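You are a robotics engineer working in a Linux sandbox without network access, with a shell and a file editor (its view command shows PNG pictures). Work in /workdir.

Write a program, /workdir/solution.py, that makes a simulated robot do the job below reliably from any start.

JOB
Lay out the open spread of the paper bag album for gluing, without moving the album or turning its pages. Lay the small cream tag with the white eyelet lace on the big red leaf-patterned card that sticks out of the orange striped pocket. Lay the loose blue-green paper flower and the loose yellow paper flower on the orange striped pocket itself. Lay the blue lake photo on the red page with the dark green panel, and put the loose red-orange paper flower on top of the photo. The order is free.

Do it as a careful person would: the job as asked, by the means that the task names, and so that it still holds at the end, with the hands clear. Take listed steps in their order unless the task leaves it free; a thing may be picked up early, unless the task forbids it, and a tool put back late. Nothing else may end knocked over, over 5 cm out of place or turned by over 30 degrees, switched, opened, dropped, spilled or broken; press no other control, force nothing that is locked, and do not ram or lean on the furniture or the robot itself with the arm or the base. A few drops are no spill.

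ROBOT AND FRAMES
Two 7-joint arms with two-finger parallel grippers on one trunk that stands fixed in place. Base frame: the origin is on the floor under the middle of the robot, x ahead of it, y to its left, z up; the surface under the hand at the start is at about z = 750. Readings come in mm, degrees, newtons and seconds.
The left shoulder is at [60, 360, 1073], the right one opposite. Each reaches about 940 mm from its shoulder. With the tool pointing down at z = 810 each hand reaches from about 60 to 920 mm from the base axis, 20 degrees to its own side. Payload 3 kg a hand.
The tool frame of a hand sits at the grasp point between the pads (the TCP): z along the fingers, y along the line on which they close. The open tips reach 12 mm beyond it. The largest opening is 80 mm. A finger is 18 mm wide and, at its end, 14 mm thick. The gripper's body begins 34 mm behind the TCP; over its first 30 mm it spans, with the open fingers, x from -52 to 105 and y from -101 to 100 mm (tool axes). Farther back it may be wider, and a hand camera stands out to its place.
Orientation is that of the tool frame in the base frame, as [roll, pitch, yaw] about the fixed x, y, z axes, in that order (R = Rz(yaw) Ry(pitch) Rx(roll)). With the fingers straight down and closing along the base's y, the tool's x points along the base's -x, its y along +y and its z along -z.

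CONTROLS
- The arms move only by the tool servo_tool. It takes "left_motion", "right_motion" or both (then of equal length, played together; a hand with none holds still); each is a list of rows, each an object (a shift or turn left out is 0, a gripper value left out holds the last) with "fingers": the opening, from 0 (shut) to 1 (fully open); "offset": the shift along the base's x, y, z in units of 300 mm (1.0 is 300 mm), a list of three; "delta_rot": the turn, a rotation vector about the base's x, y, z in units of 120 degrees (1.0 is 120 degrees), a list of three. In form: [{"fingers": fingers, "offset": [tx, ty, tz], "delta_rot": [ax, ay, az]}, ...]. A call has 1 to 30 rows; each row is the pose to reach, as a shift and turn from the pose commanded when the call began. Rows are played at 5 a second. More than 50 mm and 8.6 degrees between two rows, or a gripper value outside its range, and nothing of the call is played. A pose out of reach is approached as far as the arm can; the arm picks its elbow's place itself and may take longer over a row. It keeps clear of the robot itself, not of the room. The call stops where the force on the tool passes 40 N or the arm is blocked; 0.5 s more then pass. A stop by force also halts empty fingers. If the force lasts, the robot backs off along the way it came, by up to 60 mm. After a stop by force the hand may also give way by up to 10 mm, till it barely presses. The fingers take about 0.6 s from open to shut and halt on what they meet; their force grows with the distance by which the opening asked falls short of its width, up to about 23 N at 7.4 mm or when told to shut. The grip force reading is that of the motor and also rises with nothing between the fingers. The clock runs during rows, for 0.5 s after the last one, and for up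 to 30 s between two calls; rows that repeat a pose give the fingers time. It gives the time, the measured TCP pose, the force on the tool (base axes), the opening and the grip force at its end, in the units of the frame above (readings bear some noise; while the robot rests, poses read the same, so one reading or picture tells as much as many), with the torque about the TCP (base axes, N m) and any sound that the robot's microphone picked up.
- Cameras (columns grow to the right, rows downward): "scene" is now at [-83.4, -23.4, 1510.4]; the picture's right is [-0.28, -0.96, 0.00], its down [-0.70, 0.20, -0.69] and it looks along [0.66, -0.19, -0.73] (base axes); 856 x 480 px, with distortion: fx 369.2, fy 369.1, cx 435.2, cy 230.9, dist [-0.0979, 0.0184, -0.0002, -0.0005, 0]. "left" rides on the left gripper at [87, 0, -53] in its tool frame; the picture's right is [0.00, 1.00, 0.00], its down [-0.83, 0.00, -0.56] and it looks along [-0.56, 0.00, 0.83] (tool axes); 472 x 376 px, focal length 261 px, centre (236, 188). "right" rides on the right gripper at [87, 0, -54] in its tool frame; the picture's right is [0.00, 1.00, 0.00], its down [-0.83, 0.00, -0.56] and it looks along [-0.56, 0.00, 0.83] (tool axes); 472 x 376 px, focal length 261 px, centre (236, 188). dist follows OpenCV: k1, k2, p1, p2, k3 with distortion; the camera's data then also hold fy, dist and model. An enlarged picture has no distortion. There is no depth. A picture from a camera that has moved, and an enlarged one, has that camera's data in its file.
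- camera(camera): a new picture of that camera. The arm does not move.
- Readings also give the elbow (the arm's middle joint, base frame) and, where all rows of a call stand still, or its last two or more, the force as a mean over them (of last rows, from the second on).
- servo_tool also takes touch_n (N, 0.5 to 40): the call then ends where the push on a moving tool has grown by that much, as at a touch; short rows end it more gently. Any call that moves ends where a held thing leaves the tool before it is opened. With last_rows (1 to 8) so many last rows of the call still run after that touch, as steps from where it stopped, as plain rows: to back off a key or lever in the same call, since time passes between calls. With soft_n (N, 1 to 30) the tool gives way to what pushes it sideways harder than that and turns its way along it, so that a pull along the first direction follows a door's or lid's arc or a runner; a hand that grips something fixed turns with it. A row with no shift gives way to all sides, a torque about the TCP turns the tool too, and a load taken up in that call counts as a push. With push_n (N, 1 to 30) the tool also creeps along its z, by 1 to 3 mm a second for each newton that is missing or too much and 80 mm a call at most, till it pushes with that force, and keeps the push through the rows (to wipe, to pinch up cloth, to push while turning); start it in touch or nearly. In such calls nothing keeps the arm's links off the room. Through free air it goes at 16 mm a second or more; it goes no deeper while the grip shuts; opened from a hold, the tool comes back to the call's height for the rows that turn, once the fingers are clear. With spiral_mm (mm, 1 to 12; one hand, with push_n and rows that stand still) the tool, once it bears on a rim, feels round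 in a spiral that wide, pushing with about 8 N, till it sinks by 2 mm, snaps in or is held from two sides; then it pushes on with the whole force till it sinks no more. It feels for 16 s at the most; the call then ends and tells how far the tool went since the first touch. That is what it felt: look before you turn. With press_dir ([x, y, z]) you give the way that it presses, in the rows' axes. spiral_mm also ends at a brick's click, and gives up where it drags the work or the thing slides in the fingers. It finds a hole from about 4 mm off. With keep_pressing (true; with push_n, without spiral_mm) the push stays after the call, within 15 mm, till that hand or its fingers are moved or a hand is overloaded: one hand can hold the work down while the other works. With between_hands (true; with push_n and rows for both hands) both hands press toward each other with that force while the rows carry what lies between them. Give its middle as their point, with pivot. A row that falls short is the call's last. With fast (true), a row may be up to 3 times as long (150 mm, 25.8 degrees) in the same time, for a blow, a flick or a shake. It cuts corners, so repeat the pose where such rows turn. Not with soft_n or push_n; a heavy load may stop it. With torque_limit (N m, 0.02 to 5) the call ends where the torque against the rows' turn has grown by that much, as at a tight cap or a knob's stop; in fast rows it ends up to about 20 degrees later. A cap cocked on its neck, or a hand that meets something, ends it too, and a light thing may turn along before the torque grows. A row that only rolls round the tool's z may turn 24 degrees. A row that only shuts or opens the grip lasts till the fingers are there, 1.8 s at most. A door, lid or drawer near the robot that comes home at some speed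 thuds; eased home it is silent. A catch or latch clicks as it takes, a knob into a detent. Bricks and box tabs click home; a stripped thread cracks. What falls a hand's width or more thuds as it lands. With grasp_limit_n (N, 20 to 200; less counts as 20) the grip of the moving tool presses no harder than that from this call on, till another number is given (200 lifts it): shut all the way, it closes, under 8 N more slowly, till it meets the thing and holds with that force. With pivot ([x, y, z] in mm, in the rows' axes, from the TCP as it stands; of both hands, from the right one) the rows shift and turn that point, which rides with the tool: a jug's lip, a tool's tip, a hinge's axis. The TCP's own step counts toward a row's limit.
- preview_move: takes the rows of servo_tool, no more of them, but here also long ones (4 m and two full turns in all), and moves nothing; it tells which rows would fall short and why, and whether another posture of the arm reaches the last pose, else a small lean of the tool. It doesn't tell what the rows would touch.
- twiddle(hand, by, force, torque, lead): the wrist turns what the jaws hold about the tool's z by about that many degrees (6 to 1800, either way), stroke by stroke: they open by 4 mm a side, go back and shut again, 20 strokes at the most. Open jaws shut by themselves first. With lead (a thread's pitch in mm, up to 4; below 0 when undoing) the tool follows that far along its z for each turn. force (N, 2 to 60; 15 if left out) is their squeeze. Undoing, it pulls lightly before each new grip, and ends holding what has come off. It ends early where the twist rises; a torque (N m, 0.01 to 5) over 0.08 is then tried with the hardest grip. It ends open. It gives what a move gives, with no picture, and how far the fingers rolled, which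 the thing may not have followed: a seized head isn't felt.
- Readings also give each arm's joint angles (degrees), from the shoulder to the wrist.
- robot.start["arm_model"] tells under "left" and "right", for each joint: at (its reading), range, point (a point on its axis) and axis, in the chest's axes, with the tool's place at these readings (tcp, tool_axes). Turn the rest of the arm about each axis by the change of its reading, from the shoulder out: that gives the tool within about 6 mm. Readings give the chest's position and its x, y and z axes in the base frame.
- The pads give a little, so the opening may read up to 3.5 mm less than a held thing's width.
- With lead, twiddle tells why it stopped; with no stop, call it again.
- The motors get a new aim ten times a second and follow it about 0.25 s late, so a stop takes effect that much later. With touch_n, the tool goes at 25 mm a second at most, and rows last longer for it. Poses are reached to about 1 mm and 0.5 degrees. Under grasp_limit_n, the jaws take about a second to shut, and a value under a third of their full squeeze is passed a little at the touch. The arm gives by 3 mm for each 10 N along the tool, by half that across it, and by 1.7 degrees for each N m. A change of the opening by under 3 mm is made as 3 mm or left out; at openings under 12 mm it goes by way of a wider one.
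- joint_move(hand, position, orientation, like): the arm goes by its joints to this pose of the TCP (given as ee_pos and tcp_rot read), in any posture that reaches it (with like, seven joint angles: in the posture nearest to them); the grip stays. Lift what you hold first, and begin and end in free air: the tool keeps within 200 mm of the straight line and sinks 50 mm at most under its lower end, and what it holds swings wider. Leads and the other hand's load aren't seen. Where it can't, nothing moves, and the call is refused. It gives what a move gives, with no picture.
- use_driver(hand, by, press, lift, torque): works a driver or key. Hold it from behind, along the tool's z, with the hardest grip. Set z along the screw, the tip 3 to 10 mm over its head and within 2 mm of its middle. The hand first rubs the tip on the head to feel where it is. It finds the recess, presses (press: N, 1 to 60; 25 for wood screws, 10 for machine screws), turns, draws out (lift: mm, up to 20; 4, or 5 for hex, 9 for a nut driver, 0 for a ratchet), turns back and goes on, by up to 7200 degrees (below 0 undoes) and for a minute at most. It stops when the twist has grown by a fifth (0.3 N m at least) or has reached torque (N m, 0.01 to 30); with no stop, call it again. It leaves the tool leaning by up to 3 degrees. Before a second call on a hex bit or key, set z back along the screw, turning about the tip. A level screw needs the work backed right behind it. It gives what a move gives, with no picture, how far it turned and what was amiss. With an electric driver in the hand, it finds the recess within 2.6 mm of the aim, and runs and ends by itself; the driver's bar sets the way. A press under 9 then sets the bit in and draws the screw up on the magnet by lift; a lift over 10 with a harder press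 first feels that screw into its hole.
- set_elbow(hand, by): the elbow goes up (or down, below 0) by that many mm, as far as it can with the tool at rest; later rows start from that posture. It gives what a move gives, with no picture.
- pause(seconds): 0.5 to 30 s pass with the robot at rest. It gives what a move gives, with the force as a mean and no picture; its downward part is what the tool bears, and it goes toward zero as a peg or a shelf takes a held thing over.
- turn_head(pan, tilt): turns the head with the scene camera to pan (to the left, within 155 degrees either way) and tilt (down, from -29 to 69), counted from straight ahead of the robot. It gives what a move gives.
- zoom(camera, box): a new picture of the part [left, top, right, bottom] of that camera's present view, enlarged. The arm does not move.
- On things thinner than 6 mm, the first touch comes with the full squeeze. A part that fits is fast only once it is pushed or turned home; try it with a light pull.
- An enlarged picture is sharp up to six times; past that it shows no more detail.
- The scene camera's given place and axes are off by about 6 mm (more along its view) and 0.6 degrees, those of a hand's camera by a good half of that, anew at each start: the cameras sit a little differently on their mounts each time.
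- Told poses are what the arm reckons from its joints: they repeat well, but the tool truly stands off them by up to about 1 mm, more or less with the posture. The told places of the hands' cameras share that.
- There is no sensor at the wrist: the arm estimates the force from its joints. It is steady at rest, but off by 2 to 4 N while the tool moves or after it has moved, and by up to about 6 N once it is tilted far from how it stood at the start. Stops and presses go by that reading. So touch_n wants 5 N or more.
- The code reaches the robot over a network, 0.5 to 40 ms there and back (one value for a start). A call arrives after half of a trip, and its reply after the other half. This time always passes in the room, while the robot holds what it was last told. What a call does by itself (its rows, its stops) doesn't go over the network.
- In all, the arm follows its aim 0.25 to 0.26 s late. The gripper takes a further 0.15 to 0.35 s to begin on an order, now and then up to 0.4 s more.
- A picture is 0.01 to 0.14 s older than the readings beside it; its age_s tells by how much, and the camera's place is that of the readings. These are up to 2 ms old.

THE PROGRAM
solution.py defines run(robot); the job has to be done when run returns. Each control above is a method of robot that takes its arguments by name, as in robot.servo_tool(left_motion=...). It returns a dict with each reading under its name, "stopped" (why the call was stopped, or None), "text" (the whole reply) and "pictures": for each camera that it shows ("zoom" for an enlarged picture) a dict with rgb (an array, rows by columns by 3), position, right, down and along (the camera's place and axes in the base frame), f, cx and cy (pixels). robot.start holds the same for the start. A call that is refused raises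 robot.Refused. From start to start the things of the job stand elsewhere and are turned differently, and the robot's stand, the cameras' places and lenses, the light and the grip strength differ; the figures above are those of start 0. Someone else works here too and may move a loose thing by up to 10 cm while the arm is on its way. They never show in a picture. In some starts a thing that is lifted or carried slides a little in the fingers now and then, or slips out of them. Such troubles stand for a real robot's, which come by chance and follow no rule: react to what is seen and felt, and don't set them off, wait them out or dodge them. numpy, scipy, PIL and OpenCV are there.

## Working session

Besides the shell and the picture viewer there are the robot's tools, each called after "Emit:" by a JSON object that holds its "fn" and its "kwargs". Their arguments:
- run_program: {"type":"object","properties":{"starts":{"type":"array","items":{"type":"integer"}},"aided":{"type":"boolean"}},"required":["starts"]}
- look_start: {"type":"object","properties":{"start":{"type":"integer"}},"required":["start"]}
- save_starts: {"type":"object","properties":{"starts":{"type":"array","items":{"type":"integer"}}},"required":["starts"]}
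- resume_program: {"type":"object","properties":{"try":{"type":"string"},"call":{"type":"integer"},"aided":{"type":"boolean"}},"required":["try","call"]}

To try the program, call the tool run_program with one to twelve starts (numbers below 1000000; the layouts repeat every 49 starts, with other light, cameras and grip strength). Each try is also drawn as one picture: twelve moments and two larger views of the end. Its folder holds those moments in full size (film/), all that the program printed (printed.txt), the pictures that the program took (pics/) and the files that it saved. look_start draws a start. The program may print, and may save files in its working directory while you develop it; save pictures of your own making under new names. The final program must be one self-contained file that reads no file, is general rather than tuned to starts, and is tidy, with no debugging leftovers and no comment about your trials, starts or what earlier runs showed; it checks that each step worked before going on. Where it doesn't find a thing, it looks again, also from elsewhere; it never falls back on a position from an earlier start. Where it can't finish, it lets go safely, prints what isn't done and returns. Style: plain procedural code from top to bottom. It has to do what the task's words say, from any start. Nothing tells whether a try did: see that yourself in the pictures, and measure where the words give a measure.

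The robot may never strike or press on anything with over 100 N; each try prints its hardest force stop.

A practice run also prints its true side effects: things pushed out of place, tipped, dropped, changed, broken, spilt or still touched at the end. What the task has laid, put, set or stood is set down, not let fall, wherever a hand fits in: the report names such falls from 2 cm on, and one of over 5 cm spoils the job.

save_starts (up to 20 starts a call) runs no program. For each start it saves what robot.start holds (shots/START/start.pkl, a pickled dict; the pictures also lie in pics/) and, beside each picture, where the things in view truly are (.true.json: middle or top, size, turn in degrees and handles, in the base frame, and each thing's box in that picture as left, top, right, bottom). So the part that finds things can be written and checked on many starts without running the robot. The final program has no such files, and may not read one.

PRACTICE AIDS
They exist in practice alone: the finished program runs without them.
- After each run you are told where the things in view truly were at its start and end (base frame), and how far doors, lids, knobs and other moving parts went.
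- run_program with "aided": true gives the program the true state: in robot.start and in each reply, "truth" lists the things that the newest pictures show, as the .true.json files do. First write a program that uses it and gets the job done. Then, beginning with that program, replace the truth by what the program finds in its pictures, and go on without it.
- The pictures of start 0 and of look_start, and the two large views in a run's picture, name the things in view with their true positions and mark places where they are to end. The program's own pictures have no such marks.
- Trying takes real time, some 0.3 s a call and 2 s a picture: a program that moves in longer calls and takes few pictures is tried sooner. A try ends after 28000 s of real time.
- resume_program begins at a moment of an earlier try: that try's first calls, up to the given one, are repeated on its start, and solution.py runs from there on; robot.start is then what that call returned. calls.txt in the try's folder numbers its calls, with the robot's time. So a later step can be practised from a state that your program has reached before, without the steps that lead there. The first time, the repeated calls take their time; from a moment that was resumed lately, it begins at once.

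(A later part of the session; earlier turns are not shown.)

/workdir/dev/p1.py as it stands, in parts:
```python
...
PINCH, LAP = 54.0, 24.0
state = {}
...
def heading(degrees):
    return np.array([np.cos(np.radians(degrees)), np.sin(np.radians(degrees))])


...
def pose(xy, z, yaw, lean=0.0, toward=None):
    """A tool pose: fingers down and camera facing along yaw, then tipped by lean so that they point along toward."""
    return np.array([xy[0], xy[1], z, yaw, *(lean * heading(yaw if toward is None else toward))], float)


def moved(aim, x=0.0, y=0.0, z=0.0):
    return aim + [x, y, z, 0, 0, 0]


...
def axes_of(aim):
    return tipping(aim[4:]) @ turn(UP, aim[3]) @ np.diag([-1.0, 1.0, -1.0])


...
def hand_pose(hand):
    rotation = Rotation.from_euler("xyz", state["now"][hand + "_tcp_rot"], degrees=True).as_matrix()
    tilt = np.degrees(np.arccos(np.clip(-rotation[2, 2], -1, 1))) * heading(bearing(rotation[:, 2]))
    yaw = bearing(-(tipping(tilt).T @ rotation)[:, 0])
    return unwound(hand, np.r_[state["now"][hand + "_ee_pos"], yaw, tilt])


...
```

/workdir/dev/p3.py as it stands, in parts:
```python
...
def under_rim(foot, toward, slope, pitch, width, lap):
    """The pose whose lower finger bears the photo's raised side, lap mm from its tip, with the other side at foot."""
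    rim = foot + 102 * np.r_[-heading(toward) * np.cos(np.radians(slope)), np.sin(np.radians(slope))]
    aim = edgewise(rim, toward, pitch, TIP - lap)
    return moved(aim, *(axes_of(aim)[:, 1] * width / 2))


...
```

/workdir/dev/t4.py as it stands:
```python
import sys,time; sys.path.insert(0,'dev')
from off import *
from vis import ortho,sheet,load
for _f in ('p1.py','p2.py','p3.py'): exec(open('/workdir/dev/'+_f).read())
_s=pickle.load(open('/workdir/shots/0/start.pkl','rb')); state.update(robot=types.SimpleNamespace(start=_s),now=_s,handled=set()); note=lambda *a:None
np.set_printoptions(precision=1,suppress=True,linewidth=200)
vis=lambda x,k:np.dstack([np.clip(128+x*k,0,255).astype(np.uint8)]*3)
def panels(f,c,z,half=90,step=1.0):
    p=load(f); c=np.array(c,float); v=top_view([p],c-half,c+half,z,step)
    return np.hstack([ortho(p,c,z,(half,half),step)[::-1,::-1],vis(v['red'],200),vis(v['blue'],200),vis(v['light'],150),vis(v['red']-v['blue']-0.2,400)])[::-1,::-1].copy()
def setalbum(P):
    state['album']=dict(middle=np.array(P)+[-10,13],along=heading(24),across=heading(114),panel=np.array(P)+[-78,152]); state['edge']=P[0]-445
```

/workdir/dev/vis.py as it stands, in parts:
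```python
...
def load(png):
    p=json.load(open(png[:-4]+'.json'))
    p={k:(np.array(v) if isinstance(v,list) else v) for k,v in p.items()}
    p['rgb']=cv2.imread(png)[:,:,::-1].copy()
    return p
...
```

```bash
cd /workdir && cat dev/p2.py; cat dev/dbg.py dev/build.sh dev/final.sh dev/ed.py; cat solution.py | tail -40
```

```text
# ---------------------------------------------------------------- seeing

def project(picture, points):
    """Pixel columns and rows of points; those behind the camera fall outside the picture."""
    offset = points - np.array(picture["position"])
    depth = np.maximum(offset @ picture["along"], 1e-3)
    x, y = offset @ picture["right"] / depth, offset @ picture["down"] / depth
    k1, k2 = picture.get("dist", (0, 0))[:2]
    square = np.minimum(x * x + y * y, 3)
    scale = 1 + k1 * square + k2 * square ** 2
    return picture["f"] * x * scale + picture["cx"], picture.get("fy", picture["f"]) * y * scale + picture["cy"]


def top_view(pictures, low, high, height, step=1.0):
    """The pictures laid on a level plane, with redness, blueness and lightness as logarithms against the table's."""
    grid = np.stack(np.meshgrid(np.arange(low[0], high[0], step), np.arange(low[1], high[1], step), indexing="ij"), -1)
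    tint, seen = np.zeros(grid.shape[:2] + (3,), np.float32), np.zeros(grid.shape[:2], bool)
    for picture in pictures:
        columns, rows = project(picture, np.dstack([grid, np.full(seen.shape, height)]))
        size = picture["rgb"].shape
        inside = (columns > 2) & (columns < size[1] - 2) & (rows > 2) & (rows < size[0] - 2)
        smooth = cv2.GaussianBlur(picture["rgb"].astype(np.float32), (0, 0), 0.8)
        maps = [np.clip(pixels - 0.5, -10, 2000).astype(np.float32) for pixels in (columns, rows)]
        red, green, blue = np.log(cv2.remap(smooth, *maps, cv2.INTER_LINEAR) + 4).transpose(2, 0, 1)
        colours = np.dstack([red - green, blue - green, green])
        if (inside & seen).any():
            colours -= np.median((colours - tint)[inside & seen], axis=0)
        tint[inside] = colours[inside]
        seen |= inside
    tint -= table_colour(tint, seen & (grid[..., 0] > state.get("edge", 0)), step)
    tint[~seen] = 0
    view = {"grid": grid, "step": step, "height": height, "seen": seen, "eye": np.array(pictures[0]["position"]),
            "red": tint[..., 0], "blue": tint[..., 1], "light": tint[..., 2],
            "open": seen & (grid[..., 0] > state.get("edge", 0) - 55)}
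    return {**view, "album": album_outline(view)} if "album" in state else view


def table_colour(tint, valid, step):
    """The bare table's colour at each place: the commonest colour, followed through the changes of the light."""
    stride = int(round(4 / step))
    coarse, valid = tint[::stride, ::stride], valid[::stride, ::stride]
    if valid.sum() < 20:
        raise Trouble("the camera does not see the table")
    colours = coarse[valid & (coarse[..., 2] >= np.percentile(coarse[valid][:, 2], 30))]
    counts, reds, blues = np.histogram2d(colours[:, 0], colours[:, 1], bins=60, range=[[-0.6, 0.9], [-1.2, 0.3]])
    row, column = np.unravel_index(np.argmax(cv2.GaussianBlur(counts, (0, 0), 1.5)), counts.shape)
    distance = np.hypot(colours[:, 0] - reds[row] - 0.012, colours[:, 1] - blues[column] - 0.012)
    table = np.median(colours[distance < distance.min() + 0.08], axis=0) + np.zeros_like(coarse)
    for tolerance, spread in ((0.09, 90), (0.09, 90), (0.08, 70), (0.08, 50), (0.07, 40)):
        offset = coarse - table
        plain = valid & (np.hypot(offset[..., 0], offset[..., 1]) < tolerance) & (np.abs(offset[..., 2]) < 0.8)
        weight = plain.astype(np.float32)[..., None]
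        sums = cv2.GaussianBlur(np.dstack([offset * weight, weight]), (0, 0), spread / (stride * step))
        table += sums[..., :3] / (sums[..., 3:] + 0.01)
    return cv2.resize(table, tint.shape[1::-1], interpolation=cv2.INTER_LINEAR)


def disc(view, radius):
    size = 2 * int(round(radius / view["step"])) + 1
    return cv2.getStructuringElement(cv2.MORPH_ELLIPSE, (size, size))


def rectangles(view, mask, join, trim):
    """Middle, bearing of the long side, size and filled share of each patch, after closing gaps and trimming strays."""
    mask = cv2.morphologyEx(mask.astype(np.uint8), cv2.MORPH_OPEN, disc(view, 1.5))
    mask = cv2.morphologyEx(mask, cv2.MORPH_CLOSE, disc(view, join))
    mask = cv2.morphologyEx(mask, cv2.MORPH_OPEN, disc(view, trim))
    count, labels, stats, _ = cv2.connectedComponentsWithStats(mask)
    found = []
    for label in range(1, count):
        area = stats[label, cv2.CC_STAT_AREA] * view["step"] ** 2
        if area > 600:
            middle, sides, angle = cv2.minAreaRect(view["grid"][labels == label].astype(np.float32))
            found.append({"at": np.array(middle), "yaw": wrap(angle + 90 * (sides[1] > sides[0]), 0, 180),
                          "size": np.array([max(sides), min(sides)]), "filled": area / (sides[0] * sides[1] + 1)})
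    return found


def best_fit(found, size, slack):
    fitting = [one for one in found if np.all(np.abs(one["size"] - size) < slack) and one["filled"] > 0.6]
    return min(fitting, key=lambda one: np.abs(one["size"] - size).sum(), default=None)


def find_flower(view, name):
    """The place that looks most like a round patch of the flower's colour and size."""
    red, blue = view["red"], view["blue"]
    if name == BLUE:
        mask = (red < -0.18) & (np.abs(blue - 0.04) < 0.17)
    elif name == YELLOW:
        mask = (red > 0.0) & (red < 0.29) & (blue < -0.9)
    else:
        mask = (red > 0.45) & (blue < -0.4) & (blue > -1.35)
    span = np.arange(-25, 25.1, view["step"])
    radius = np.hypot(*np.meshgrid(span - span.mean(), span - span.mean()))
    inner, ring = (radius < 17) & (radius > 4), (radius > 19.5) & (radius < 25)
    score = cv2.filter2D((mask & view["open"]).astype(np.float32), -1, inner / inner.sum() - ring / ring.sum())
    score[view["grid"][..., 0] < state["edge"] - 10] = 0
    peak = np.unravel_index(np.argmax(score), score.shape)
    if score[peak] < 0.6:
        return None
    near = (np.linalg.norm(view["grid"] - view["grid"][peak], axis=2) < 8) & (score > score[peak] - 0.08)
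    return {"at": view["grid"][near].mean(axis=0), "score": score[peak]}


def find_photo(view):
    """The rectangle around the blue of the lake and the sky."""
    doubtful = (view["grid"][..., 0] < state["edge"] + 8) | (view["light"] < -0.75)
    limit = np.where(doubtful, np.clip(0.25 * view["light"] - 0.14, -0.22, -0.04), -0.04)
    blue = (view["blue"] - view["red"] > 0.2) & (view["red"] < limit)
    return best_fit(rectangles(view, blue & view["open"], 9, 3), (96, 70), 13)


def tag_patches(view, face, cream, lace):
    """Each patch of the tag's size and tint, both ways round, with the amount and neatness of the lace at its end."""
    found = []
    for patch in rectangles(view, face, 4, 15):
        core = np.linalg.norm(view["grid"] - patch["at"], axis=2) < 16
        on_album = view["album"][core].all()
        low, high = ((45, 30), (105, 54)) if on_album else ((53, 35), (84, 48))
        sized = np.all(patch["size"] > low) and np.all(patch["size"] < high) and patch["filled"] > 0.7
        if not (sized and (on_album or 0.03 < cream[core].mean() < 0.31) and patch["at"][0] > state["edge"]):
            continue
        for yaw in (patch["yaw"], patch["yaw"] + 180):
            middle = patch["at"] + heading(yaw) * (patch["size"][0] / 2 - 38)
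            back, side = (middle - view["grid"]) @ heading(yaw), (view["grid"] - middle) @ heading(yaw + 90)
            end = (back > 43) & (back < 68)
            amount, strip, flanks = (lace[end & (np.abs(side) >= near) & (np.abs(side) < far)].sum() * view["step"] ** 2
                                     for near, far in ((0, 30), (0, 12), (25, 37)))
            aside = (lace * side)[end & (np.abs(side) < 30)].sum() * view["step"] ** 2 / (amount + 1)
            found.append({"at": middle, "yaw": yaw, "lace": middle - PINCH * heading(yaw) + aside * heading(yaw + 90),
                          "score": amount + 2000 * on_album, "neat": strip - flanks > 420})
    return found


def find_tag(view):
    """The cream patch of the tag's size with the most lace at one end; its yaw points from the lace to the tag.

    Pleats tell it from other tags at first; handling may flatten them, so they are not asked for once it is known.
    Where its colour alone does not set it off from the table, its lightness counts too, if its lace shows clearly.
    """
    step, album = view["step"], view["album"]
    light = cv2.GaussianBlur(view["light"], (0, 0), 1.2 / step)
    cream = cv2.GaussianBlur(view["red"] - view["blue"], (0, 0), 1.2 / step) + 0.15 * light
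    pale = view["open"] & (view["light"] > np.where(album, -0.35, -0.7)) & (cream < 0.5)
    ripple = np.abs(view["light"] - cv2.GaussianBlur(view["light"], (0, 0), 2.5 / step))
    rippled = (cv2.GaussianBlur(ripple, (0, 0), 2.5 / step) > 0.025) & (cream < 0.12)
    lace = np.where(album, cream < 0.44, rippled) & view["open"]
    pleats = cv2.morphologyEx(lace.astype(np.uint8), cv2.MORPH_CLOSE, disc(view, 2))
    lace = np.where(album, lace, cv2.morphologyEx(pleats, cv2.MORPH_OPEN, disc(view, 7)) + 0.15 * lace)
    for share, contrast in ((0, 0.125), (0.5, 0.14), (0.5, 0.085)):
        raised = cv2.morphologyEx(cream + share * light, cv2.MORPH_TOPHAT, disc(view, 28)) > contrast
        face = np.where(album, cream > -0.1, raised & ((cream > -0.02) | (share == 0))) & pale
        found = [one for one in tag_patches(view, face, cream, lace)
                 if one["neat"] or (share == 0 and (one["score"] > 400 or TAG in state["handled"]))]
        if found:
            return max(found, key=lambda one: one["score"])
    return None


def find(view, name):
    if name == TAG:
        return find_tag(view)
    return find_photo(view) if name == PHOTO else find_flower(view, name)


def find_album(pictures, low, high):
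    """The album's frame, from the orange pocket and the green panel beside it."""
    view = top_view(pictures, low, high, POCKET_TOP, 1.5)
    orange = (np.abs(view["red"] - 0.38) < 0.13) & (view["blue"] < -1.05)
    pocket = best_fit(rectangles(view, orange, 1.5, 6) + rectangles(view, orange, 3, 22), (156, 76), 18)
    view = top_view(pictures, low, high, PAGE_TOP, 1.5)
    green = (view["red"] < 0.35) & (view["blue"] < -0.25) & (view["light"] < -0.7)
    panel = best_fit(rectangles(view, green, 3, 12), (110, 100), 18)
    if pocket is None or panel is None or abs(apart(pocket["at"], panel["at"]) - 154) > 20:
        return None
    across = heading(wrap(pocket["yaw"] + 90, bearing(panel["at"] - pocket["at"]), 180))
    return {"middle": pocket["at"], "across": across, "along": heading(bearing(across) - 90), "panel": panel["at"]}


def find_edge(view):
    """The x of the table's near edge: the first lasting change to darker or redder on the way toward the robot."""
    rows = np.flatnonzero(view["seen"].mean(axis=1) > 0.2)
    gap, edges = int(round(3 / view["step"])), []
    for sign in (view["light"], -2 * view["red"]):
        profile = np.array([np.median(sign[row, view["seen"][row]]) for row in rows])
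        for index in range(len(profile) - 1 - 3 * gap, 3 * gap, -1):
            if np.median(profile[index:index + 3 * gap]) - profile[index - 2 * gap:index].max() > 0.18:
                around = profile[index - 2 * gap:index + 2 * gap]
                edges.append(view["grid"][rows[index - 2 * gap + np.argmax(np.diff(around))], 0, 0] + view["step"] / 2)
                break
    return max(edges, default=None)


def along_ray(view, xy, height):
    """Where the camera's ray through a point of the view meets another height."""
    eye = view["eye"]
    return eye[:2] + (xy - eye[:2]) * (eye[2] - height) / (eye[2] - view["height"])


def album_outline(view):
    """The part of a view that the album covers."""
    parts = ((STRIPED_SIDE, POCKET_TOP), (RED_SIDE, PAGE_TOP), (COVERS, TABLE))
    return np.any([inset(along_ray(view, view["grid"], height), area) > -2 for area, height in parts], axis=0)


def settled(view, thing):
    """A find with the height of the surface that it lies on, and its place corrected for that height."""
    for area, height in ((POCKET_TO_SPINE, POCKET_TOP), (STRIPED_SIDE, CARD_TOP), (RED_SIDE, PAGE_TOP), (None, TABLE)):
        place = along_ray(view, thing["at"], height + 2)
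        if area is None or inset(place, area) > 0:
            lace = {"lace": thing["lace"] + place - thing["at"]} if "lace" in thing else {}
            return {**thing, **lace, "at": place, "on": height}


def scene_pictures():
    """Enlarged pictures of the table's left, right and far parts, with both hands out of the way."""
    robot = state["robot"]
    park("left")
    park("right")
    pictures = []
    for xs, ys in (((250, 760), (-40, 680)), ((250, 760), (-680, 40)), ((570, 1080), (-400, 400))):
        columns, rows = project(state["scene"], np.array([[x, y, TABLE] for x in xs for y in ys]))
        height, width = state["scene"]["rgb"].shape[:2]
        box = np.clip([columns.min(), rows.min(), columns.max(), rows.max()], 0, [width, height] * 2)
        pictures.append(dict(robot.zoom(camera="scene", box=box.astype(int).tolist())["pictures"]["zoom"]))
    return pictures


def table_view(pictures):
    """A top view of the whole table, shifted to agree with what the hand's camera saw."""
    shifted = [{**picture, "position": np.array(picture["position"]) + state["scene shift"]} for picture in pictures]
    return top_view(shifted, (state["edge"] - 60, -680), (1080, 680), TABLE + 2, 1.5)


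def hand_picture(hand):
    picture = state["robot"].camera(camera=hand)["pictures"][hand]
    error = axes_of(hand_pose(hand)) @ state["camera error"][hand]
    return {**picture, "position": np.array(picture["position"]) - error}


def lookout(hand, xy, z, yaw):
    """A pose above a point from which the hand's camera sees it."""
    facing = azimuth(hand, xy)
    for spin in (yaw, facing):
        for lean, back in ((0, 0), (-12, 0), (-22, 0), (0, 50), (10, 80)):
            aim = pose(xy - back * heading(facing), z, spin, lean, facing)
            if reaches(hand, aim):
                return aim
    raise Trouble("the %s hand cannot look at %s" % (hand, np.round(xy)))


def look_for_album(rough):
    """Measure the album with a hand's camera; without a rough place for it, each hand looks out over the table."""
    for hand in ("right", "left"):
        spot = rough["middle"] + 40 * rough["across"] - [180, 0] if rough else np.array([620.0, SIDE[hand] * 60.0])
        fly(hand, lookout(hand, spot, 1020, 0))
        album = find_album([hand_picture(hand)], spot - [120, 300], spot + [480, 300])
        state["album seen from"] = (hand, axes_of(hand_pose(hand)))
        park(hand)
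        if album:
            return album
    return None


def learn_the_place():
    """Measure the album and the table's edge, and keep a view of the bare album."""
    robot = state["robot"]
    park("left")
    park("right")
    for tilt in (48, 42, 54):
        state["now"] = robot.turn_head(pan=0, tilt=tilt)
        state["scene"] = robot.camera(camera="scene")["pictures"]["scene"]
        pictures = scene_pictures()
        rough = find_album(pictures, *ALBUM_AREA)
        album = look_for_album(rough)
        edge = album and find_edge(top_view(pictures, (200, -250), (album["middle"][0] - 200, 250), TABLE, 1.5))
        if edge:
            shift = (album["middle"] + album["panel"] - rough["middle"] - rough["panel"]) / 2 if rough else np.zeros(2)
            state.update({"album": album, "edge": edge + shift[0], "scene shift": np.r_[shift, 0]})
            view = table_view(pictures)
            view["open"] &= ~view["album"]
            state.update({"first pictures": pictures, "first finds": things_in(view, ORDER), "album in scene": rough})
            note("place", {k: state[k] for k in ("album", "edge", "scene shift")})
            return
    raise Trouble("the album or the table's edge was not found")


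def things_in(view, names):
    finds = {name: find(view, name) for name in names}
    return {name: settled(view, thing) for name, thing in finds.items() if thing}


def follow_album(pictures):
    """Go by the album's new place if the scene camera shows that it has been moved."""
    before, seen, parts = state["album in scene"], find_album(pictures, *ALBUM_AREA), ("middle", "panel")
    if before and seen and max(apart(seen[part], before[part]) for part in parts) > 15:
        print("The album has been moved.")
        state["album in scene"] = seen
        state["album"] = {**seen, **{part: seen[part] + state["scene shift"][:2] for part in parts}}


def scene_view(pictures):
    """A top view of the table, open to search only where the loose things first lay or something has changed since."""
    view, first = table_view(pictures), table_view(state["first pictures"])
    colour = np.hypot(view["red"] - first["red"], 0.6 * (view["blue"] - first["blue"]))
    change = np.maximum(colour, 0.35 * np.abs(view["light"] - first["light"]))
    # Dark places are grainy, and would seem to change.
    change *= np.minimum(1, 2 * np.exp(np.maximum(view["light"], first["light"])))
    on_table = cv2.dilate((cv2.blur(change, (7, 7)) > 0.06).astype(np.uint8), disc(view, 45)) > 0
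    for name in ORDER:
        thing = state["first finds"].get(name)
        on_table |= np.linalg.norm(view["grid"] - thing["at"], axis=2) < 90 if thing else True
    view["open"] = np.where(view["album"], cv2.blur(change, (3, 3)) > 0.09, on_table) & view["open"]
    return view


def survey():
    """Find the loose things, on the table or on the album; look with the hands for those that are missing."""
    pictures = scene_pictures()
    follow_album(pictures)
    things = things_in(scene_view(pictures), ORDER)
    for hand, ahead, y in (("right", 60, -330), ("right", 230, -110), ("left", 230, 130), ("left", 60, 350)):
        missing = [name for name in ORDER if name not in things]
        if missing:
            spot = np.array([state["edge"] + ahead, y])
            park(other_hand(hand))
            fly(hand, lookout(hand, spot, 1000, 0))
            view = top_view([hand_picture(hand)], spot - [90, 300], spot + [350, 300], TABLE + 2, 1.5)
            view["open"] &= ~view["album"]
            things.update(things_in(view, missing))
    note("survey", things)
    return things


def look_closely(hand, name, thing):
    """Find a thing again in the hand's camera, near where it was last seen; gives None if it is not there."""
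    height = thing["on"] + (1.0 if name in (TAG, PHOTO) else 3.5)
    view = top_view([hand_picture(hand)], thing["at"] - 190, thing["at"] + 190, height)
    if thing["on"] == TABLE:
        view["open"] &= ~view["album"]
    else:
        view["open"] &= np.linalg.norm(view["grid"] - thing["at"], axis=2) < (100 if name in (TAG, PHOTO) else 32)
    found = find(view, name)
    note("look", {name: found})
    # The card's pale print can pass for the tag or its lace.
    if found and name == TAG and thing["on"] != TABLE:
        if apart(found["at"], thing["at"]) > 25 or abs(wrap(found["yaw"] - thing["yaw"])) > 30:
            return None
    return found and {**thing, **found}


def look_around(hand, name, thing):
    """Look closely from where the hand is, and for a thing on the table then from higher up and from other sides."""
    found = look_closely(hand, name, thing)
    for height, spin in ((180, 50), (150, -50)):
        if found is None and thing["on"] == TABLE:
            fly(hand, lookout(hand, thing["at"], TABLE + height, azimuth(hand, thing["at"]) + spin))
            found = look_closely(hand, name, thing)
    return found


def true_up(hand, things):
    """Learn how the hand's camera really sits, from how a flower seems to move as the hand turns half round."""
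    flowers = [name for name in (BLUE, RED, YELLOW) if name in things and things[name]["on"] == TABLE]
    for name in sorted(flowers, key=lambda name: abs(apart(things[name]["at"], shoulder(hand)) - 560)) * 2:
        xy = things[name]["at"]
        aims = [pose(xy, TABLE + 130, azimuth(hand, xy) + SIDE[hand] * spin) for spin in (60, -120)]
        seen = []
        for aim in aims if reaches(hand, *aims) else []:
            fly(hand, aim)
            seen.append(look_closely(hand, name, things[name]))
        if len(seen) == 2 and all(seen) and apart(seen[0]["at"], seen[1]["at"]) < 18:
            state["camera error"][hand] = axes_of(aims[1]).T @ np.r_[seen[1]["at"] - seen[0]["at"], 0] / 2
            note("camera error", state["camera error"][hand])
            break
    park(hand)


def true_up_album():
    """Correct the album's place, and with it the scene camera's, by the error of the camera that measured it."""
    hand, axes = state["album seen from"]
    error = (axes @ state["camera error"][hand])[:2]
    state["album"]["middle"] -= error
    state["album"]["panel"] -= error
    state["scene shift"][:2] -= error
    note("album", state["album"])


def measure_edge():
    """Look at the table's front from outside it, where the photo is to be taken."""
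    for ahead, aside in ((25, 0), (5, 60), (40, -60)):
        edge = state["edge"]
        fly("left", lookout("left", np.array([edge + ahead, SCOOP_Y + aside]), TABLE + 130, 0))
        view = top_view([hand_picture("left")], (edge - 50, SCOOP_Y - 130), (edge + 45, SCOOP_Y + 130), TABLE)
        seen = find_edge(view)
        note("edge", seen)
        if seen is not None:
            state["edge"] = seen
            return
    raise Trouble("the table's edge was not seen from close by")




def trace(h):
    r=state['now']
    with open('trace.txt','a') as f:
        print(h[0],'t',r['clock'],r[h+'_ee_pos'],np.round(hand_pose(h)[3:]),'F',r[h+'_ft_force'],'w',r[h+'_gripper_width'],r[h+'_gripper_force'],'J',[int(j) for j in r[h+'_joint angles']],(r['stopped'] or '')[:150],[ (k,v) for k,v in r.items() if 'sound' in k or 'hear' in k or 'short' in k] or '',file=f)
        if 'truth' in r:
            print('      ',[(x['name'][-6:],[int(c) for c in x['centre']],x.get('yaw'),x.get('tilt')) for x in r['truth'] if x['name'] in('paper flower','lace tag','old lake photo') and np.linalg.norm(np.array(x['centre'])-r[h+'_ee_pos'])<130],file=f)
def note(what,x):
    def fmt(v):
        if isinstance(v,dict): return '{'+' '.join(f'{k}:{fmt(u)}' for k,u in v.items())+'}'
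        if isinstance(v,list): return fmt(v[0])
        if isinstance(v,(np.ndarray,float,np.floating)): return str(np.round(np.array(v,float),1 if np.ndim(v) else 2))
        return str(v)
    with open('trace.txt','a') as f: print('##',what,fmt(x),file=f)
cd /workdir && cat dev/p1.py dev/p2.py dev/p3.py dev/dbg.py > solution.py && python3 -c "import solution"
#!/bin/sh
cd /workdir
python3 - <<'P'
import re
text="\n\n\n".join(open(f"dev/p{i}.py").read().strip("\n") for i in (1,2,3))+"\n"
text=re.sub(r"^ *(trace|note)\(.*\)\n","",text,flags=re.M)
open("solution.py","w").write(text)
P
def sub(f,old,new):
    s=open(f).read(); assert s.count(old)>=1,(f,old); open(f,'w').write(s.replace(old,new))
def between(f,a,b,new):
    s=open(f).read(); i=s.index(a); j=s.index(b,i) if b else len(s); open(f,'w').write(s[:i]+new+s[j:])
p1,p2,p3='/workdir/dev/p1.py','/workdir/dev/p2.py','/workdir/dev/p3.py'
                let_go()
        park("left")
        park("right")
    except (Trouble, robot.Refused) as trouble:
        print("Stopped: %s" % trouble)
        let_go()
    print("Not done: " + ", ".join(undone) if undone else "All five things lie in their places.")


def trace(h):
    r=state['now']
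    with open('trace.txt','a') as f:
        print(h[0],'t',r['clock'],r[h+'_ee_pos'],np.round(hand_pose(h)[3:]),'F',r[h+'_ft_force'],'w',r[h+'_gripper_width'],r[h+'_gripper_force'],'J',[int(j) for j in r[h+'_joint angles']],(r['stopped'] or '')[:150],[ (k,v) for k,v in r.items() if 'sound' in k or 'hear' in k or 'short' in k] or '',file=f)
        if 'truth' in r:
            print('      ',[(x['name'][-6:],[int(c) for c in x['centre']],x.get('yaw'),x.get('tilt')) for x in r['truth'] if x['name'] in('paper flower','lace tag','old lake photo') and np.linalg.norm(np.array(x['centre'])-r[h+'_ee_pos'])<130],file=f)
def note(what,x):
    def fmt(v):
        if isinstance(v,dict): return '{'+' '.join(f'{k}:{fmt(u)}' for k,u in v.items())+'}'
        if isinstance(v,list): return fmt(v[0])
        if isinstance(v,(np.ndarray,float,np.floating)): return str(np.round(np.array(v,float),1 if np.ndim(v) else 2))
        return str(v)
    with open('trace.txt','a') as f: print('##',what,fmt(x),file=f)

def rows_for(hand, aims):
    origin=hand_pose(hand); rows=[]
    for aim in aims:
        spin = Rotation.from_matrix(axes_of(aim) @ axes_of(origin).T).as_rotvec(degrees=True)
        rows.append({"offset": ((aim - origin)[:3] / 300).tolist(), "delta_rot": (spin / 120).tolist()})
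    return rows
def run(robot):
    state.update({"robot": robot, "now": robot.start})
    if "arm_model" not in robot.start:
        import pickle; robot.start.update({k:v for k,v in pickle.load(open('/workdir/shots/0/start.pkl','rb')).items() if k in('arm_model',)})
    print(hand_pose("left"), robot.start["left_joint angles"], robot.start["left_elbow"])
    for x,y,toward,pitch in ((279,32,0,38),(279,32,0,46),(279,32,0,54),(279,-40,0,38),(279,100,0,38),(279,32,-20,38),(279,32,20,38),(279,32,-35,38)):
        foot=np.r_[np.array([x,y])+51*heading(toward),750.5]
        ready, under = under_rim(foot, toward, 0, pitch, 64, -8), under_rim(foot, toward, 0, pitch, 64, LAP)
        r=robot.preview_move(left_motion=rows_for("left",[moved(ready,z=70),ready,under]))
        print(x,y,toward,pitch,np.round(ready[:3]),r["text"][:420].replace("\n"," "))
    raise RuntimeError("probe only")
```

```bash
cd /workdir && ls runs | tail -40; ls runs/044_start45; sed -n 100,125p runs/044_start45/calls.txt | cut -c1-200; cat tmp/end.py
```

```text
031_start150
032_start127
032_start149
032_start151
032_start153
032_start154
032_start155
033_start127
033_start156
033_start157
033_start158
034_start157
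035_start30
035_start31
035_start32
035_start33
035_start34
036_start32
036_start81
037_start35
037_start36
037_start37
037_start38
037_start39
038_start39
039_start39
040_start39
041_start39
042_start39
043_start40
043_start41
043_start42
043_start43
043_start44
044_start45
044_start46
044_start47
044_start48
045_start48
046_start45
calls.txt
film
film.png
pics
printed.txt
solution.py
100 165.7 s servo_tool
101 166.9 s servo_tool
102 168.2 s servo_tool
103 168.2 s camera
104 169.6 s servo_tool
105 169.6 s camera
106 170.5 s servo_tool
107 173.8 s servo_tool
108 174.8 s servo_tool
109 176.3 s servo_tool
110 177.4 s servo_tool
111 178.9 s servo_tool
112 178.9 s camera
113 181.9 s joint_move
114 184.0 s servo_tool
115 187.1 s servo_tool
116 188.6 s servo_tool
117 191.5 s joint_move
118 191.5 s zoom
119 191.5 s zoom
120 191.5 s zoom
121 195.8 s joint_move
122 195.8 s camera
123 198.7 s joint_move
124 198.7 s camera
125 199.6 s joint_move
exec(open('/workdir/dev/t4.py').read())
import glob
E={35:((860,17),(871,-64),(862,53),(801,5),(787,161),(787,161)),36:((810,-33),(839,-101),(826,-15),(777,-35),(740,108),(740,107)),
37:((810,-33),(836,-98),(825,-12),(780,-31),(734,107),(733,108)),38:((860,-33),(878,-120),(849,-24),(800,-44),(786,109),(787,110)),
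39:((760,-33),(786,-96),(779,-12),(735,-29),(691,112),(694,113)),40:((860,-83),(884,-155),(870,-66),(823,-86),(791,49),(793,50)),
41:((810,-33),(840,-102),(826,-12),(778,-32),(740,109),(740,110)),42:((810,-33),(843,-100),(827,-11),(780,-31),(735,110),(735,109)),
43:((810,-83),(837,-155),(821,-63),(772,-84),(741,54),(739,51)),44:((860,-33),(870,-103),(847,-21),(798,-43),(787,110),(785,111))}
ims=[]
for s,(P,t,b,y,ph,r) in E.items():
    setalbum(P)
    print(s,'inset tag %.0f blue %.0f yellow %.0f photo %.0f | flowers apart %.0f, red off photo middle %.0f'%(inset(t,CARD),inset(b,POCKET),inset(y,POCKET),inset(ph,PAGE),apart(b,y),apart(r,ph)))
    f=sorted(glob.glob(f'runs/0[34][37]_start{s}/pics/*zoom.png'))[-1]
    ims.append(ortho(load(f),np.array(P)+[-15.,35],780,(170,250),1.0).copy())
sheet(ims,3,'tmp/s.png',1400)
```

```bash
cd /workdir && cat > tmp/probe.py <<'E'

def rows_for(hand, aims):
    origin=hand_pose(hand); rows=[]
    for aim in aims:
        spin = Rotation.from_matrix(axes_of(aim) @ axes_of(origin).T).as_rotvec(degrees=True)
        rows.append({"offset": ((aim - origin)[:3] / 300).tolist(), "delta_rot": (spin / 120).tolist()})
    return rows
def run(robot):
    import re
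    state.update({"robot": robot, "now": robot.start})
    if "arm_model" not in robot.start:
        import pickle; robot.start.update({k:v for k,v in pickle.load(open('/workdir/shots/0/start.pkl','rb')).items() if k in('arm_model',)})
    print(hand_pose("left"), robot.start["left_joint angles"], robot.start["left_elbow"])
    f=open('grid.txt','w')
    for y in (-120,-40,32,100,170,240):
      for toward in (0,-20,-30,-40):
        for pitch in (38,46,54):
            x=279
            foot=np.r_[np.array([x,y])+51*heading(toward),750.5]
            ready, under = under_rim(foot, toward, 0, pitch, 64, -8), under_rim(foot, toward, 0, pitch, 64, LAP)
            up=under_rim(foot,toward,pitch,pitch,12,LAP)
            r=robot.preview_move(left_motion=rows_for("left",[pose(ready[:2]+[30,0],900,toward-90),moved(ready,z=70),ready,under,up]))
            print(y,toward,pitch,np.round(ready[:3]),r["text"][:520].replace("\n"," "),file=f,flush=True)
    print(r.keys())
    raise RuntimeError("probe only")
E
cat dev/p1.py dev/p2.py dev/p3.py dev/dbg.py tmp/probe.py > solution.py
python3 - <<'E'
import pickle,numpy as np
s=pickle.load(open('/workdir/shots/0/start.pkl','rb'))
m=s['arm_model']['left']
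for k,v in m.items(): print(k,np.round(np.array(v,float),2).tolist())
E
```

```text
at [10.49, 11.08, 5.19, 115.23, -1.23, 53.7, 16.32]
range [[-164.0, 164.0], [-99.0, 99.0], [-164.0, 164.0], [6.0, 174.0], [-164.0, 164.0], [-33.0, 179.0], [-209.0, 119.0]]
point [[60.0, 360.0, 0.0], [60.0, 360.0, 0.0], [119.7, 348.9, 310.1], [197.6, 326.9, 294.3], [542.1, 228.0, 133.7], [542.1, 228.0, 133.7], [626.7, 203.2, 26.8]]
axis [[0.0, 0.0, -1.0], [0.18, 0.98, 0.0], [-0.19, 0.04, -0.98], [0.27, 0.96, -0.02], [-0.77, 0.23, 0.59], [0.28, 0.96, -0.0], [-0.0, 0.0, 1.0]]
slides [0.0, 0.0, 0.0, 0.0, 0.0, 0.0, 0.0]
tcp [626.7, 203.2, -73.2]
tool_axes [[-1.0, -0.0, -0.0], [-0.0, 1.0, -0.0], [0.0, -0.0, -1.0]]
```

Emit:
{"fn": "resume_program", "kwargs": {"try": "044_start45", "call": 113}}

```text
start 45: the program crashed; ended at 182 s after 72 calls; force stops 1, the hardest at 40 N; side effects: none; picture: runs/047_start45/film.png
truly, at the start (base frame, mm): paper flower middle [446.0, -97.0, 752.0], turned 173.0 degrees; striped album page middle [710.0, -133.0, 782.0], turned to -0.0 degrees (shut 0.0, open 180.0); lace tag middle [436.0, -353.0, 751.0], turned 178.0 degrees; floral pull-out card middle [754.0, -212.0, 784.0], turned -66.0 degrees; old lake photo middle [461.0, 296.0, 750.0], turned -84.0 degrees; red album page middle [644.0, 13.0, 766.0], turned to 180.5 degrees (shut 0.0, open 180.0); paper flower middle [346.0, -151.0, 752.0], turned 140.0 degrees; paper flower middle [468.0, 58.0, 752.0], turned 29.0 degrees; album tie middle [659.0, -257.0, 753.0]; eyelet lace middle [382.0, -354.0, 754.0], its own corners [[409.0, -340.0, 759.0], [359.0, -336.0, 754.0], [353.0, -365.0, 755.0], [409.0, -370.0, 757.0]], 72% lying open; album tie middle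 [678.0, -280.0, 753.0]; grid craft mat middle [709.0, -279.0, 751.0], turned -90.0 degrees; olive album page middle [707.0, -133.0, 773.0], turned to -0.0 degrees (shut 0.0, open 180.0); brown album page middle [708.0, -133.0, 764.0], turned to -0.0 degrees (shut 0.0, open 180.0); paper bag album middle [706.0, -130.0, 767.0], turned -66.0 degrees; journal card middle [635.0, 29.0, 766.0], turned 114.0 degrees
truly, at the end (base frame, mm): paper flower middle [731.0, -113.0, 790.0], turned 159.0 degrees; striped album page middle [710.0, -133.0, 782.0], turned to -0.0 degrees (shut 0.0, open 180.0); lace tag middle [741.0, -195.0, 786.0], turned -154.0 degrees; floral pull-out card middle [754.0, -212.0, 784.0], turned -66.0 degrees; old lake photo middle [279.0, 32.0, 750.0], turned 0.0 degrees; red album page middle [644.0, 13.0, 766.0], turned to 180.5 degrees (shut 0.0, open 180.0); paper flower middle [686.0, -133.0, 790.0], turned 124.0 degrees; paper flower middle [468.0, 58.0, 752.0], turned 29.0 degrees; rubber stamp middle [575.0, -575.0, 764.0], turned -84.0 degrees; rubber stamp middle [635.0, -572.0, 764.0], turned -95.0 degrees; embosser crank middle [597.0, -840.0, 867.0], turned to 0.0 degrees (shut 0.0, open 1800.0); journal card middle [635.0, 29.0, 766.0], turned 114.0 degrees; album cover middle [642.0, 13.0, 756.0], turned to 180.5 degrees (shut 0.0, open 180.0); ink pad lid middle [725.0, -575.0, 764.0], turned -90.0 degrees; ink pad middle [725.0, -575.0, 757.0], turned -90.0 degrees; album tie middle [643.0, 131.0, 752.0]
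truly, parts that move: striped album page turns from 0 (shut) to 180 (open) degrees: -0 at the start, -0 to -0 on the way, -0 at the end; red album page turns from 0 (shut) to 180 (open) degrees: 180.5 at the start, 180.5 to 180.5 on the way, 180.5 at the end; olive album page turns from 0 (shut) to 180 (open) degrees: -0 at the start, -0 to -0 on the way, -0 at the end; brown album page turns from 0 (shut) to 180 (open) degrees: -0 at the start, -0 to -0 on the way, -0 at the end; album cover turns from 0 (shut) to 180 (open) degrees: 180.5 at the start, 180.5 to 180.5 on the way, 180.5 at the end; hole punch lever turns from 0 (shut) to 22 (open) degrees: -0 at the start, -0 to -0 on the way, -0 at the end; embosser crank turns from 0 (shut) to 1800 (open) degrees: 0 at the start, 0 to 0 on the way, 0 at the end
[ 2.63100000e+02  3.13000000e+01  9.00200000e+02 -9.02000000e+01
 -1.99998782e-01  6.98130283e-04] [57.2, -8.6, 1.2, 158.4, 0.6, 30.2, -32.4] [76.8, 330.3, 1398.0]
dict_keys(['stopped', 'text', 'left hand would fall short', 'pictures'])
Traceback (most recent call last):
  File "solution.py", line 1129, in run
    raise RuntimeError("probe only")
RuntimeError: probe only
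```

```bash
cd /workdir && python3 - <<'E'
import re
for l in open('runs/047_start45/grid.txt'):
    l=re.sub(r'\s+',' ',l)
    print(l[:330])
E
```

```text
-120 0 38 [ 232. -120. 788.] left hand would fall short: row 3, 4 (row 3: the arm would meet the robot's body; short by 10.0 mm and 0.0 degrees; another posture of the arm reaches the last pose) 
-120 0 46 [ 237. -120. 787.] left hand would fall short: row 4 (row 4: the arm would meet the robot's body; short by 28.0 mm and 0.0 degrees; another posture of the arm reaches the last pose) 
-120 0 54 [ 242. -120. 785.] left hand would fall short: row 4 (row 4: the arm would meet the robot's body; short by 15.0 mm and 0.0 degrees; another posture of the arm reaches the last pose) 
-120 -20 38 [ 235. -104. 788.] left hand would fall short: row 3, 4 (row 3: the arm would meet the robot's body; short by 10.0 mm and 0.0 degrees; another posture of the arm reaches the last pose) 
-120 -20 46 [ 240. -106. 787.] left hand would fall short: row 4 (row 4: the arm would meet the robot's body; short by 28.0 mm and 0.0 degrees; another posture of the arm reaches the last pose) 
-120 -20 54 [ 244. -107. 785.] left hand would fall short: row 4 (row 4: the arm would meet the robot's body; short by 15.0 mm and 0.0 degrees; another posture of the arm reaches the last pose) 
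-120 -30 38 [238. -96. 788.] left hand would fall short: row 3, 4 (row 3: the arm would meet the robot's body; short by 10.0 mm and 0.0 degrees; another posture of the arm reaches the last pose) 
-120 -30 46 [243. -99. 787.] left hand would fall short: row 4 (row 4: the arm would meet the robot's body; short by 28.0 mm and 0.0 degrees; another posture of the arm reaches the last pose) 
-120 -30 54 [ 247. -102. 785.] left hand would fall short: row 4 (row 4: the arm would meet the robot's body; short by 13.0 mm and 0.0 degrees; another posture of the arm reaches the last pose) 
-120 -40 38 [243. -90. 788.] left hand would fall short: row 3, 4 (row 3: the arm would meet the robot's body; short by 9.0 mm and 0.0 degrees; another posture of the arm reaches the last pose) 
-120 -40 46 [247. -93. 787.] every row is in reach 
-120 -40 54 [251. -96. 785.] every row is in reach 
-40 0 38 [232. -40. 788.] left hand would fall short: row 3, 4 (row 3: the arm would meet the robot's body; short by 10.0 mm and 0.0 degrees; another posture of the arm reaches the last pose) 
-40 0 46 [237. -40. 787.] left hand would fall short: row 4 (row 4: the arm would meet the robot's body; short by 28.0 mm and 0.0 degrees; another posture of the arm reaches the last pose) 
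-40 0 54 [242. -40. 785.] left hand would fall short: row 4 (row 4: the arm would meet the robot's body; short by 15.0 mm and 0.0 degrees; another posture of the arm reaches the last pose) 
-40 -20 38 [235. -24. 788.] left hand would fall short: row 3, 4 (row 3: the arm would meet the robot's body; short by 10.0 mm and 0.0 degrees; another posture of the arm reaches the last pose) 
-40 -20 46 [240. -26. 787.] left hand would fall short: row 4 (row 4: the arm would meet the robot's body; short by 28.0 mm and 0.0 degrees; another posture of the arm reaches the last pose) 
-40 -20 54 [244. -27. 785.] left hand would fall short: row 4 (row 4: the arm would meet the robot's body; short by 15.0 mm and 0.0 degrees; another posture of the arm reaches the last pose) 
-40 -30 38 [238. -16. 788.] left hand would fall short: row 3, 4 (row 3: the arm would meet the robot's body; short by 10.0 mm and 0.0 degrees; another posture of the arm reaches the last pose) 
-40 -30 46 [243. -19. 787.] left hand would fall short: row 4 (row 4: the arm would meet the robot's body; short by 28.0 mm and 0.0 degrees; another posture of the arm reaches the last pose) 
-40 -30 54 [247. -22. 785.] left hand would fall short: row 4 (row 4: the arm would meet the robot's body; short by 13.0 mm and 0.0 degrees; another posture of the arm reaches the last pose) 
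-40 -40 38 [243. -10. 788.] left hand would fall short: row 3, 4 (row 3: the arm would meet the robot's body; short by 9.0 mm and 0.0 degrees; another posture of the arm reaches the last pose) 
-40 -40 46 [247. -13. 787.] every row is in reach 
-40 -40 54 [251. -16. 785.] every row is in reach 
32 0 38 [232. 32. 788.] left hand would fall short: row 3, 4 (row 3: the arm would meet the robot's body; short by 10.0 mm and 0.0 degrees; another posture of the arm reaches the last pose) 
32 0 46 [237. 32. 787.] left hand would fall short: row 4 (row 4: the arm would meet the robot's body; short by 28.0 mm and 0.0 degrees; another posture of the arm reaches the last pose) 
32 0 54 [242. 32. 785.] left hand would fall short: row 4 (row 4: the arm would meet the robot's body; short by 15.0 mm and 0.0 degrees; another posture of the arm reaches the last pose) 
32 -20 38 [235. 48. 788.] left hand would fall short: row 3, 4 (row 3: the arm would meet the robot's body; short by 10.0 mm and 0.0 degrees; another posture of the arm reaches the last pose) 
32 -20 46 [240. 46. 787.] left hand would fall short: row 4 (row 4: the arm would meet the robot's body; short by 28.0 mm and 0.0 degrees; another posture of the arm reaches the last pose) 
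32 -20 54 [244. 45. 785.] left hand would fall short: row 4 (row 4: the arm would meet the robot's body; short by 15.0 mm and 0.0 degrees; another posture of the arm reaches the last pose) 
32 -30 38 [238. 56. 788.] left hand would fall short: row 3, 4 (row 3: the arm would meet the robot's body; short by 10.0 mm and 0.0 degrees; another posture of the arm reaches the last pose) 
32 -30 46 [243. 53. 787.] left hand would fall short: row 4 (row 4: the arm would meet the robot's body; short by 28.0 mm and 0.0 degrees; another posture of the arm reaches the last pose) 
32 -30 54 [247. 50. 785.] left hand would fall short: row 4 (row 4: the arm would meet the robot's body; short by 13.0 mm and 0.0 degrees; another posture of the arm reaches the last pose) 
32 -40 38 [243. 62. 788.] left hand would fall short: row 3, 4 (row 3: the arm would meet the robot's body; short by 9.0 mm and 0.0 degrees; another posture of the arm reaches the last pose) 
32 -40 46 [247. 59. 787.] every row is in reach 
32 -40 54 [251. 56. 785.] every row is in reach 
100 0 38 [232. 100. 788.] left hand would fall short: row 3, 4 (row 3: the arm would meet the robot's body; short by 10.0 mm and 0.0 degrees; another posture of the arm reaches the last pose) 
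100 0 46 [237. 100. 787.] left hand would fall short: row 4 (row 4: the arm would meet the robot's body; short by 28.0 mm and 0.0 degrees; another posture of the arm reaches the last pose) 
100 0 54 [242. 100. 785.] left hand would fall short: row 4 (row 4: the arm would meet the robot's body; short by 15.0 mm and 0.0 degrees; another posture of the arm reaches the last pose) 
100 -20 38 [235. 116. 788.] left hand would fall short: row 3, 4 (row 3: the arm would meet the robot's body; short by 10.0 mm and 0.0 degrees; another posture of the arm reaches the last pose) 
100 -20 46 [240. 114. 787.] left hand would fall short: row 4 (row 4: the arm would meet the robot's body; short by 28.0 mm and 0.0 degrees; another posture of the arm reaches the last pose) 
100 -20 54 [244. 113. 785.] left hand would fall short: row 4 (row 4: the arm would meet the robot's body; short by 15.0 mm and 0.0 degrees; another posture of the arm reaches the last pose) 
100 -30 38 [238. 124. 788.] left hand would fall short: row 2, 3, 4, 5 (row 2: the arm would meet the robot's body; short by 18.0 mm and 19.0 degrees; another posture of the arm reaches the last pose) 
100 -30 46 [243. 121. 787.] left hand would fall short: row 2, 3, 4 (row 2: the arm would meet the robot's body; short by 13.0 mm and 10.0 degrees; another posture of the arm reaches the last pose) 
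100 -30 54 [247. 118. 785.] left hand would fall short: row 2, 4 (row 2: the arm would meet the robot's body; short by 3.0 mm and 2.0 degrees; another posture of the arm reaches the last pose) 
100 -40 38 [243. 130. 788.] left hand would fall short: row 2, 3, 4, 5 (row 2: joint 4 at its end (1 is at the shoulder); short by 36.0 mm and 36.0 degrees; another posture of the arm reaches the last pose) 
100 -40 46 [247. 127. 787.] left hand would fall short: row 2, 3, 4, 5 (row 2: the arm would meet the robot's body; short by 14.0 mm and 12.0 degrees; another posture of the arm reaches the last pose) 
100 -40 54 [251. 124. 785.] left hand would fall short: row 2 (row 2: the arm would meet the robot's body; short by 5.0 mm and 4.0 degrees; another posture of the arm reaches the last pose) 
170 0 38 [232. 170. 788.] left hand would fall short: row 2, 3, 4, 5 (row 2: the arm would meet the robot's body; short by 51.0 mm and 51.0 degrees; another posture of the arm reaches the last pose) 
170 0 46 [237. 170. 787.] left hand would fall short: row 2, 3, 4, 5 (row 2: joint 2, 4 at its end (1 is at the shoulder); short by 44.0 mm and 36.0 degrees; another posture of the arm reaches the last pose) 
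170 0 54 [242. 170. 785.] left hand would fall short: row 2, 3, 4, 5 (row 2: joint 4 at its end (1 is at the shoulder); short by 42.0 mm and 29.0 degrees; another posture of the arm reaches the last pose) 
170 -20 38 [235. 186. 788.] left hand would fall short: row 1, 2, 3, 4, 5 (row 1: the arm would meet the robot's body; short by 8.0 mm and 1.0 degrees; another posture of the arm reaches the last pose) 
170 -20 46 [240. 184. 787.] left hand would fall short: row 2, 3, 4, 5 (row 2: joint 2, 4 at its end (1 is at the shoulder); short by 48.0 mm and 40.0 degrees; another posture of the arm reaches the last pose) 
170 -20 54 [244. 183. 785.] left hand would fall short: row 2, 3, 4, 5 (row 2: the arm would meet the robot's body; short by 52.0 mm and 35.0 degrees; another posture of the arm reaches the last pose) 
170 -30 38 [238. 194. 788.] left hand would fall short: row 2, 3, 4, 5 (row 2: joint 4 at its end (1 is at the shoulder); short by 50.0 mm and 51.0 degrees; no clear posture reaches the last pose from here; it does with the tool turned by [7.0, 13.0, 0.0] degrees about the base axes) 
170 -30 46 [243. 191. 787.] left hand would fall short: row 1, 2, 3, 4, 5 (row 1: the arm would meet the robot's body; short by 4.0 mm and 1.0 degrees; no clear posture reaches the last pose from here; it does with the tool turned by [7.0, 13.0, 0.0] degrees about the base axes) 
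170 -30 54 [247. 188. 785.] left hand would fall short: row 2, 3, 4, 5 (row 2: the arm would meet the robot's body; short by 53.0 mm and 36.0 degrees; another posture of the arm reaches the last pose) 
170 -40 38 [243. 200. 788.] left hand would fall short: row 2, 3, 4, 5 (row 2: joint 4 at its end (1 is at the shoulder); short by 50.0 mm and 51.0 degrees; no clear posture reaches the last pose from here; it does with the tool turned by [12.0, 4.0, 8.0] degrees about the base axes) 
170 -40 46 [247. 197. 787.] left hand would fall short: row 1, 2, 3, 4, 5 (row 1: the arm would meet the robot's body; short by 6.0 mm and 1.0 degrees; no clear posture reaches the last pose from here; it does with the tool turned by [13.0, 3.0, 7.0] degrees about the base axes) 
170 -40 54 [251. 194. 785.] left hand would fall short: row 2, 3, 4, 5 (row 2: the arm would meet the robot's body; short by 53.0 mm and 36.0 degrees; no clear posture reaches the last pose from here; it does with the tool turned by [10.0, 12.0, 0.0] degrees about the base axes) 
240 0 38 [232. 240. 788.] left hand would fall short: row 1, 2, 3, 4, 5 (row 1: joint 2, 4 at its end (1 is at the shoulder); short by 36.0 mm and 0.0 degrees; another posture of the arm reaches the last pose) 
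240 0 46 [237. 240. 787.] left hand would fall short: row 1, 2, 3, 4, 5 (row 1: joint 2, 4 at its end (1 is at the shoulder); short by 30.0 mm and 0.0 degrees; no clear posture reaches the last pose from here; it does with the tool turned by [0.0, 15.0, 0.0] degrees about the base axes) 
240 0 54 [242. 240. 785.] left hand would fall short: row 1, 2, 3, 4, 5 (row 1: joint 2, 4 at its end (1 is at the shoulder); short by 22.0 mm and 0.0 degrees; no clear posture reaches the last pose from here; it does with the tool turned by [9.0, 11.0, 6.0] degrees about the base axes) 
240 -20 38 [235. 256. 788.] left hand would fall short: row 1, 2, 3, 4, 5 (row 1: joint 2, 4 at its end (1 is at the shoulder); short by 46.0 mm and 4.0 degrees; no clear posture reaches the last pose from here; it does with the tool turned by [10.0, 28.0, 0.0] degrees about the base axes) 
240 -20 46 [240. 254. 787.] left hand would fall short: row 1, 2, 3, 4, 5 (row 1: joint 2, 4 at its end (1 is at the shoulder); short by 42.0 mm and 4.0 degrees; no clear posture reaches the last pose from here; it does with the tool turned by [5.0, 14.0, 0.0] degrees about the base axes) 
240 -20 54 [244. 253. 785.] left hand would fall short: row 1, 2, 3, 4, 5 (row 1: joint 4 at its end (1 is at the shoulder); short by 37.0 mm and 3.0 degrees; no clear posture reaches the last pose from here; it does with the tool turned by [5.0, 14.0, 0.0] degrees about the base axes) 
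240 -30 38 [238. 264. 788.] left hand would fall short: row 1, 2, 3, 4, 5 (row 1: joint 2, 4 at its end (1 is at the shoulder); short by 53.0 mm and 7.0 degrees; no clear posture reaches the last pose from here; it does with the tool turned by [-16.0, 9.0, -24.0] degrees about the base axes) 
240 -30 46 [243. 261. 787.] left hand would fall short: row 1, 2, 3, 4, 5 (row 1: joint 2, 4 at its end (1 is at the shoulder); short by 45.0 mm and 6.0 degrees; no clear posture reaches the last pose from here; it does with the tool turned by [15.0, 26.0, 0.0] degrees about the base axes) 
240 -30 54 [247. 258. 785.] left hand would fall short: row 1, 2, 3, 4, 5 (row 1: joint 2, 4 at its end (1 is at the shoulder); short by 35.0 mm and 4.0 degrees; no clear posture reaches the last pose from here; it does with the tool turned by [7.0, 13.0, 0.0] degrees about the base axes) 
240 -40 38 [243. 270. 788.] left hand would fall short: row 1, 2, 3, 4, 5 (row 1: joint 2, 4 at its end (1 is at the shoulder); short by 54.0 mm and 9.0 degrees; no clear posture reaches the last pose from here; it does with the tool turned by [-7.0, 6.0, -12.0] degrees about the base axes) 
240 -40 46 [247. 267. 787.] left hand would fall short: row 1, 2, 3, 4, 5 (row 1: joint 2, 4 at its end (1 is at the shoulder); short by 45.0 mm and 7.0 degrees; no clear posture reaches the last pose from here; it does with the tool turned by [10.0, 12.0, 0.0] degrees about the base axes) 
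240 -40 54 [251. 264. 785.] left hand would fall short: row 1, 2, 3, 4, 5 (row 1: joint 2, 4 at its end (1 is at the shoulder); short by 36.0 mm and 6.0 degrees; no clear posture reaches the last pose from here; it does with the tool turned by [10.0, 12.0, 0.0] degrees about the base axes) 
```

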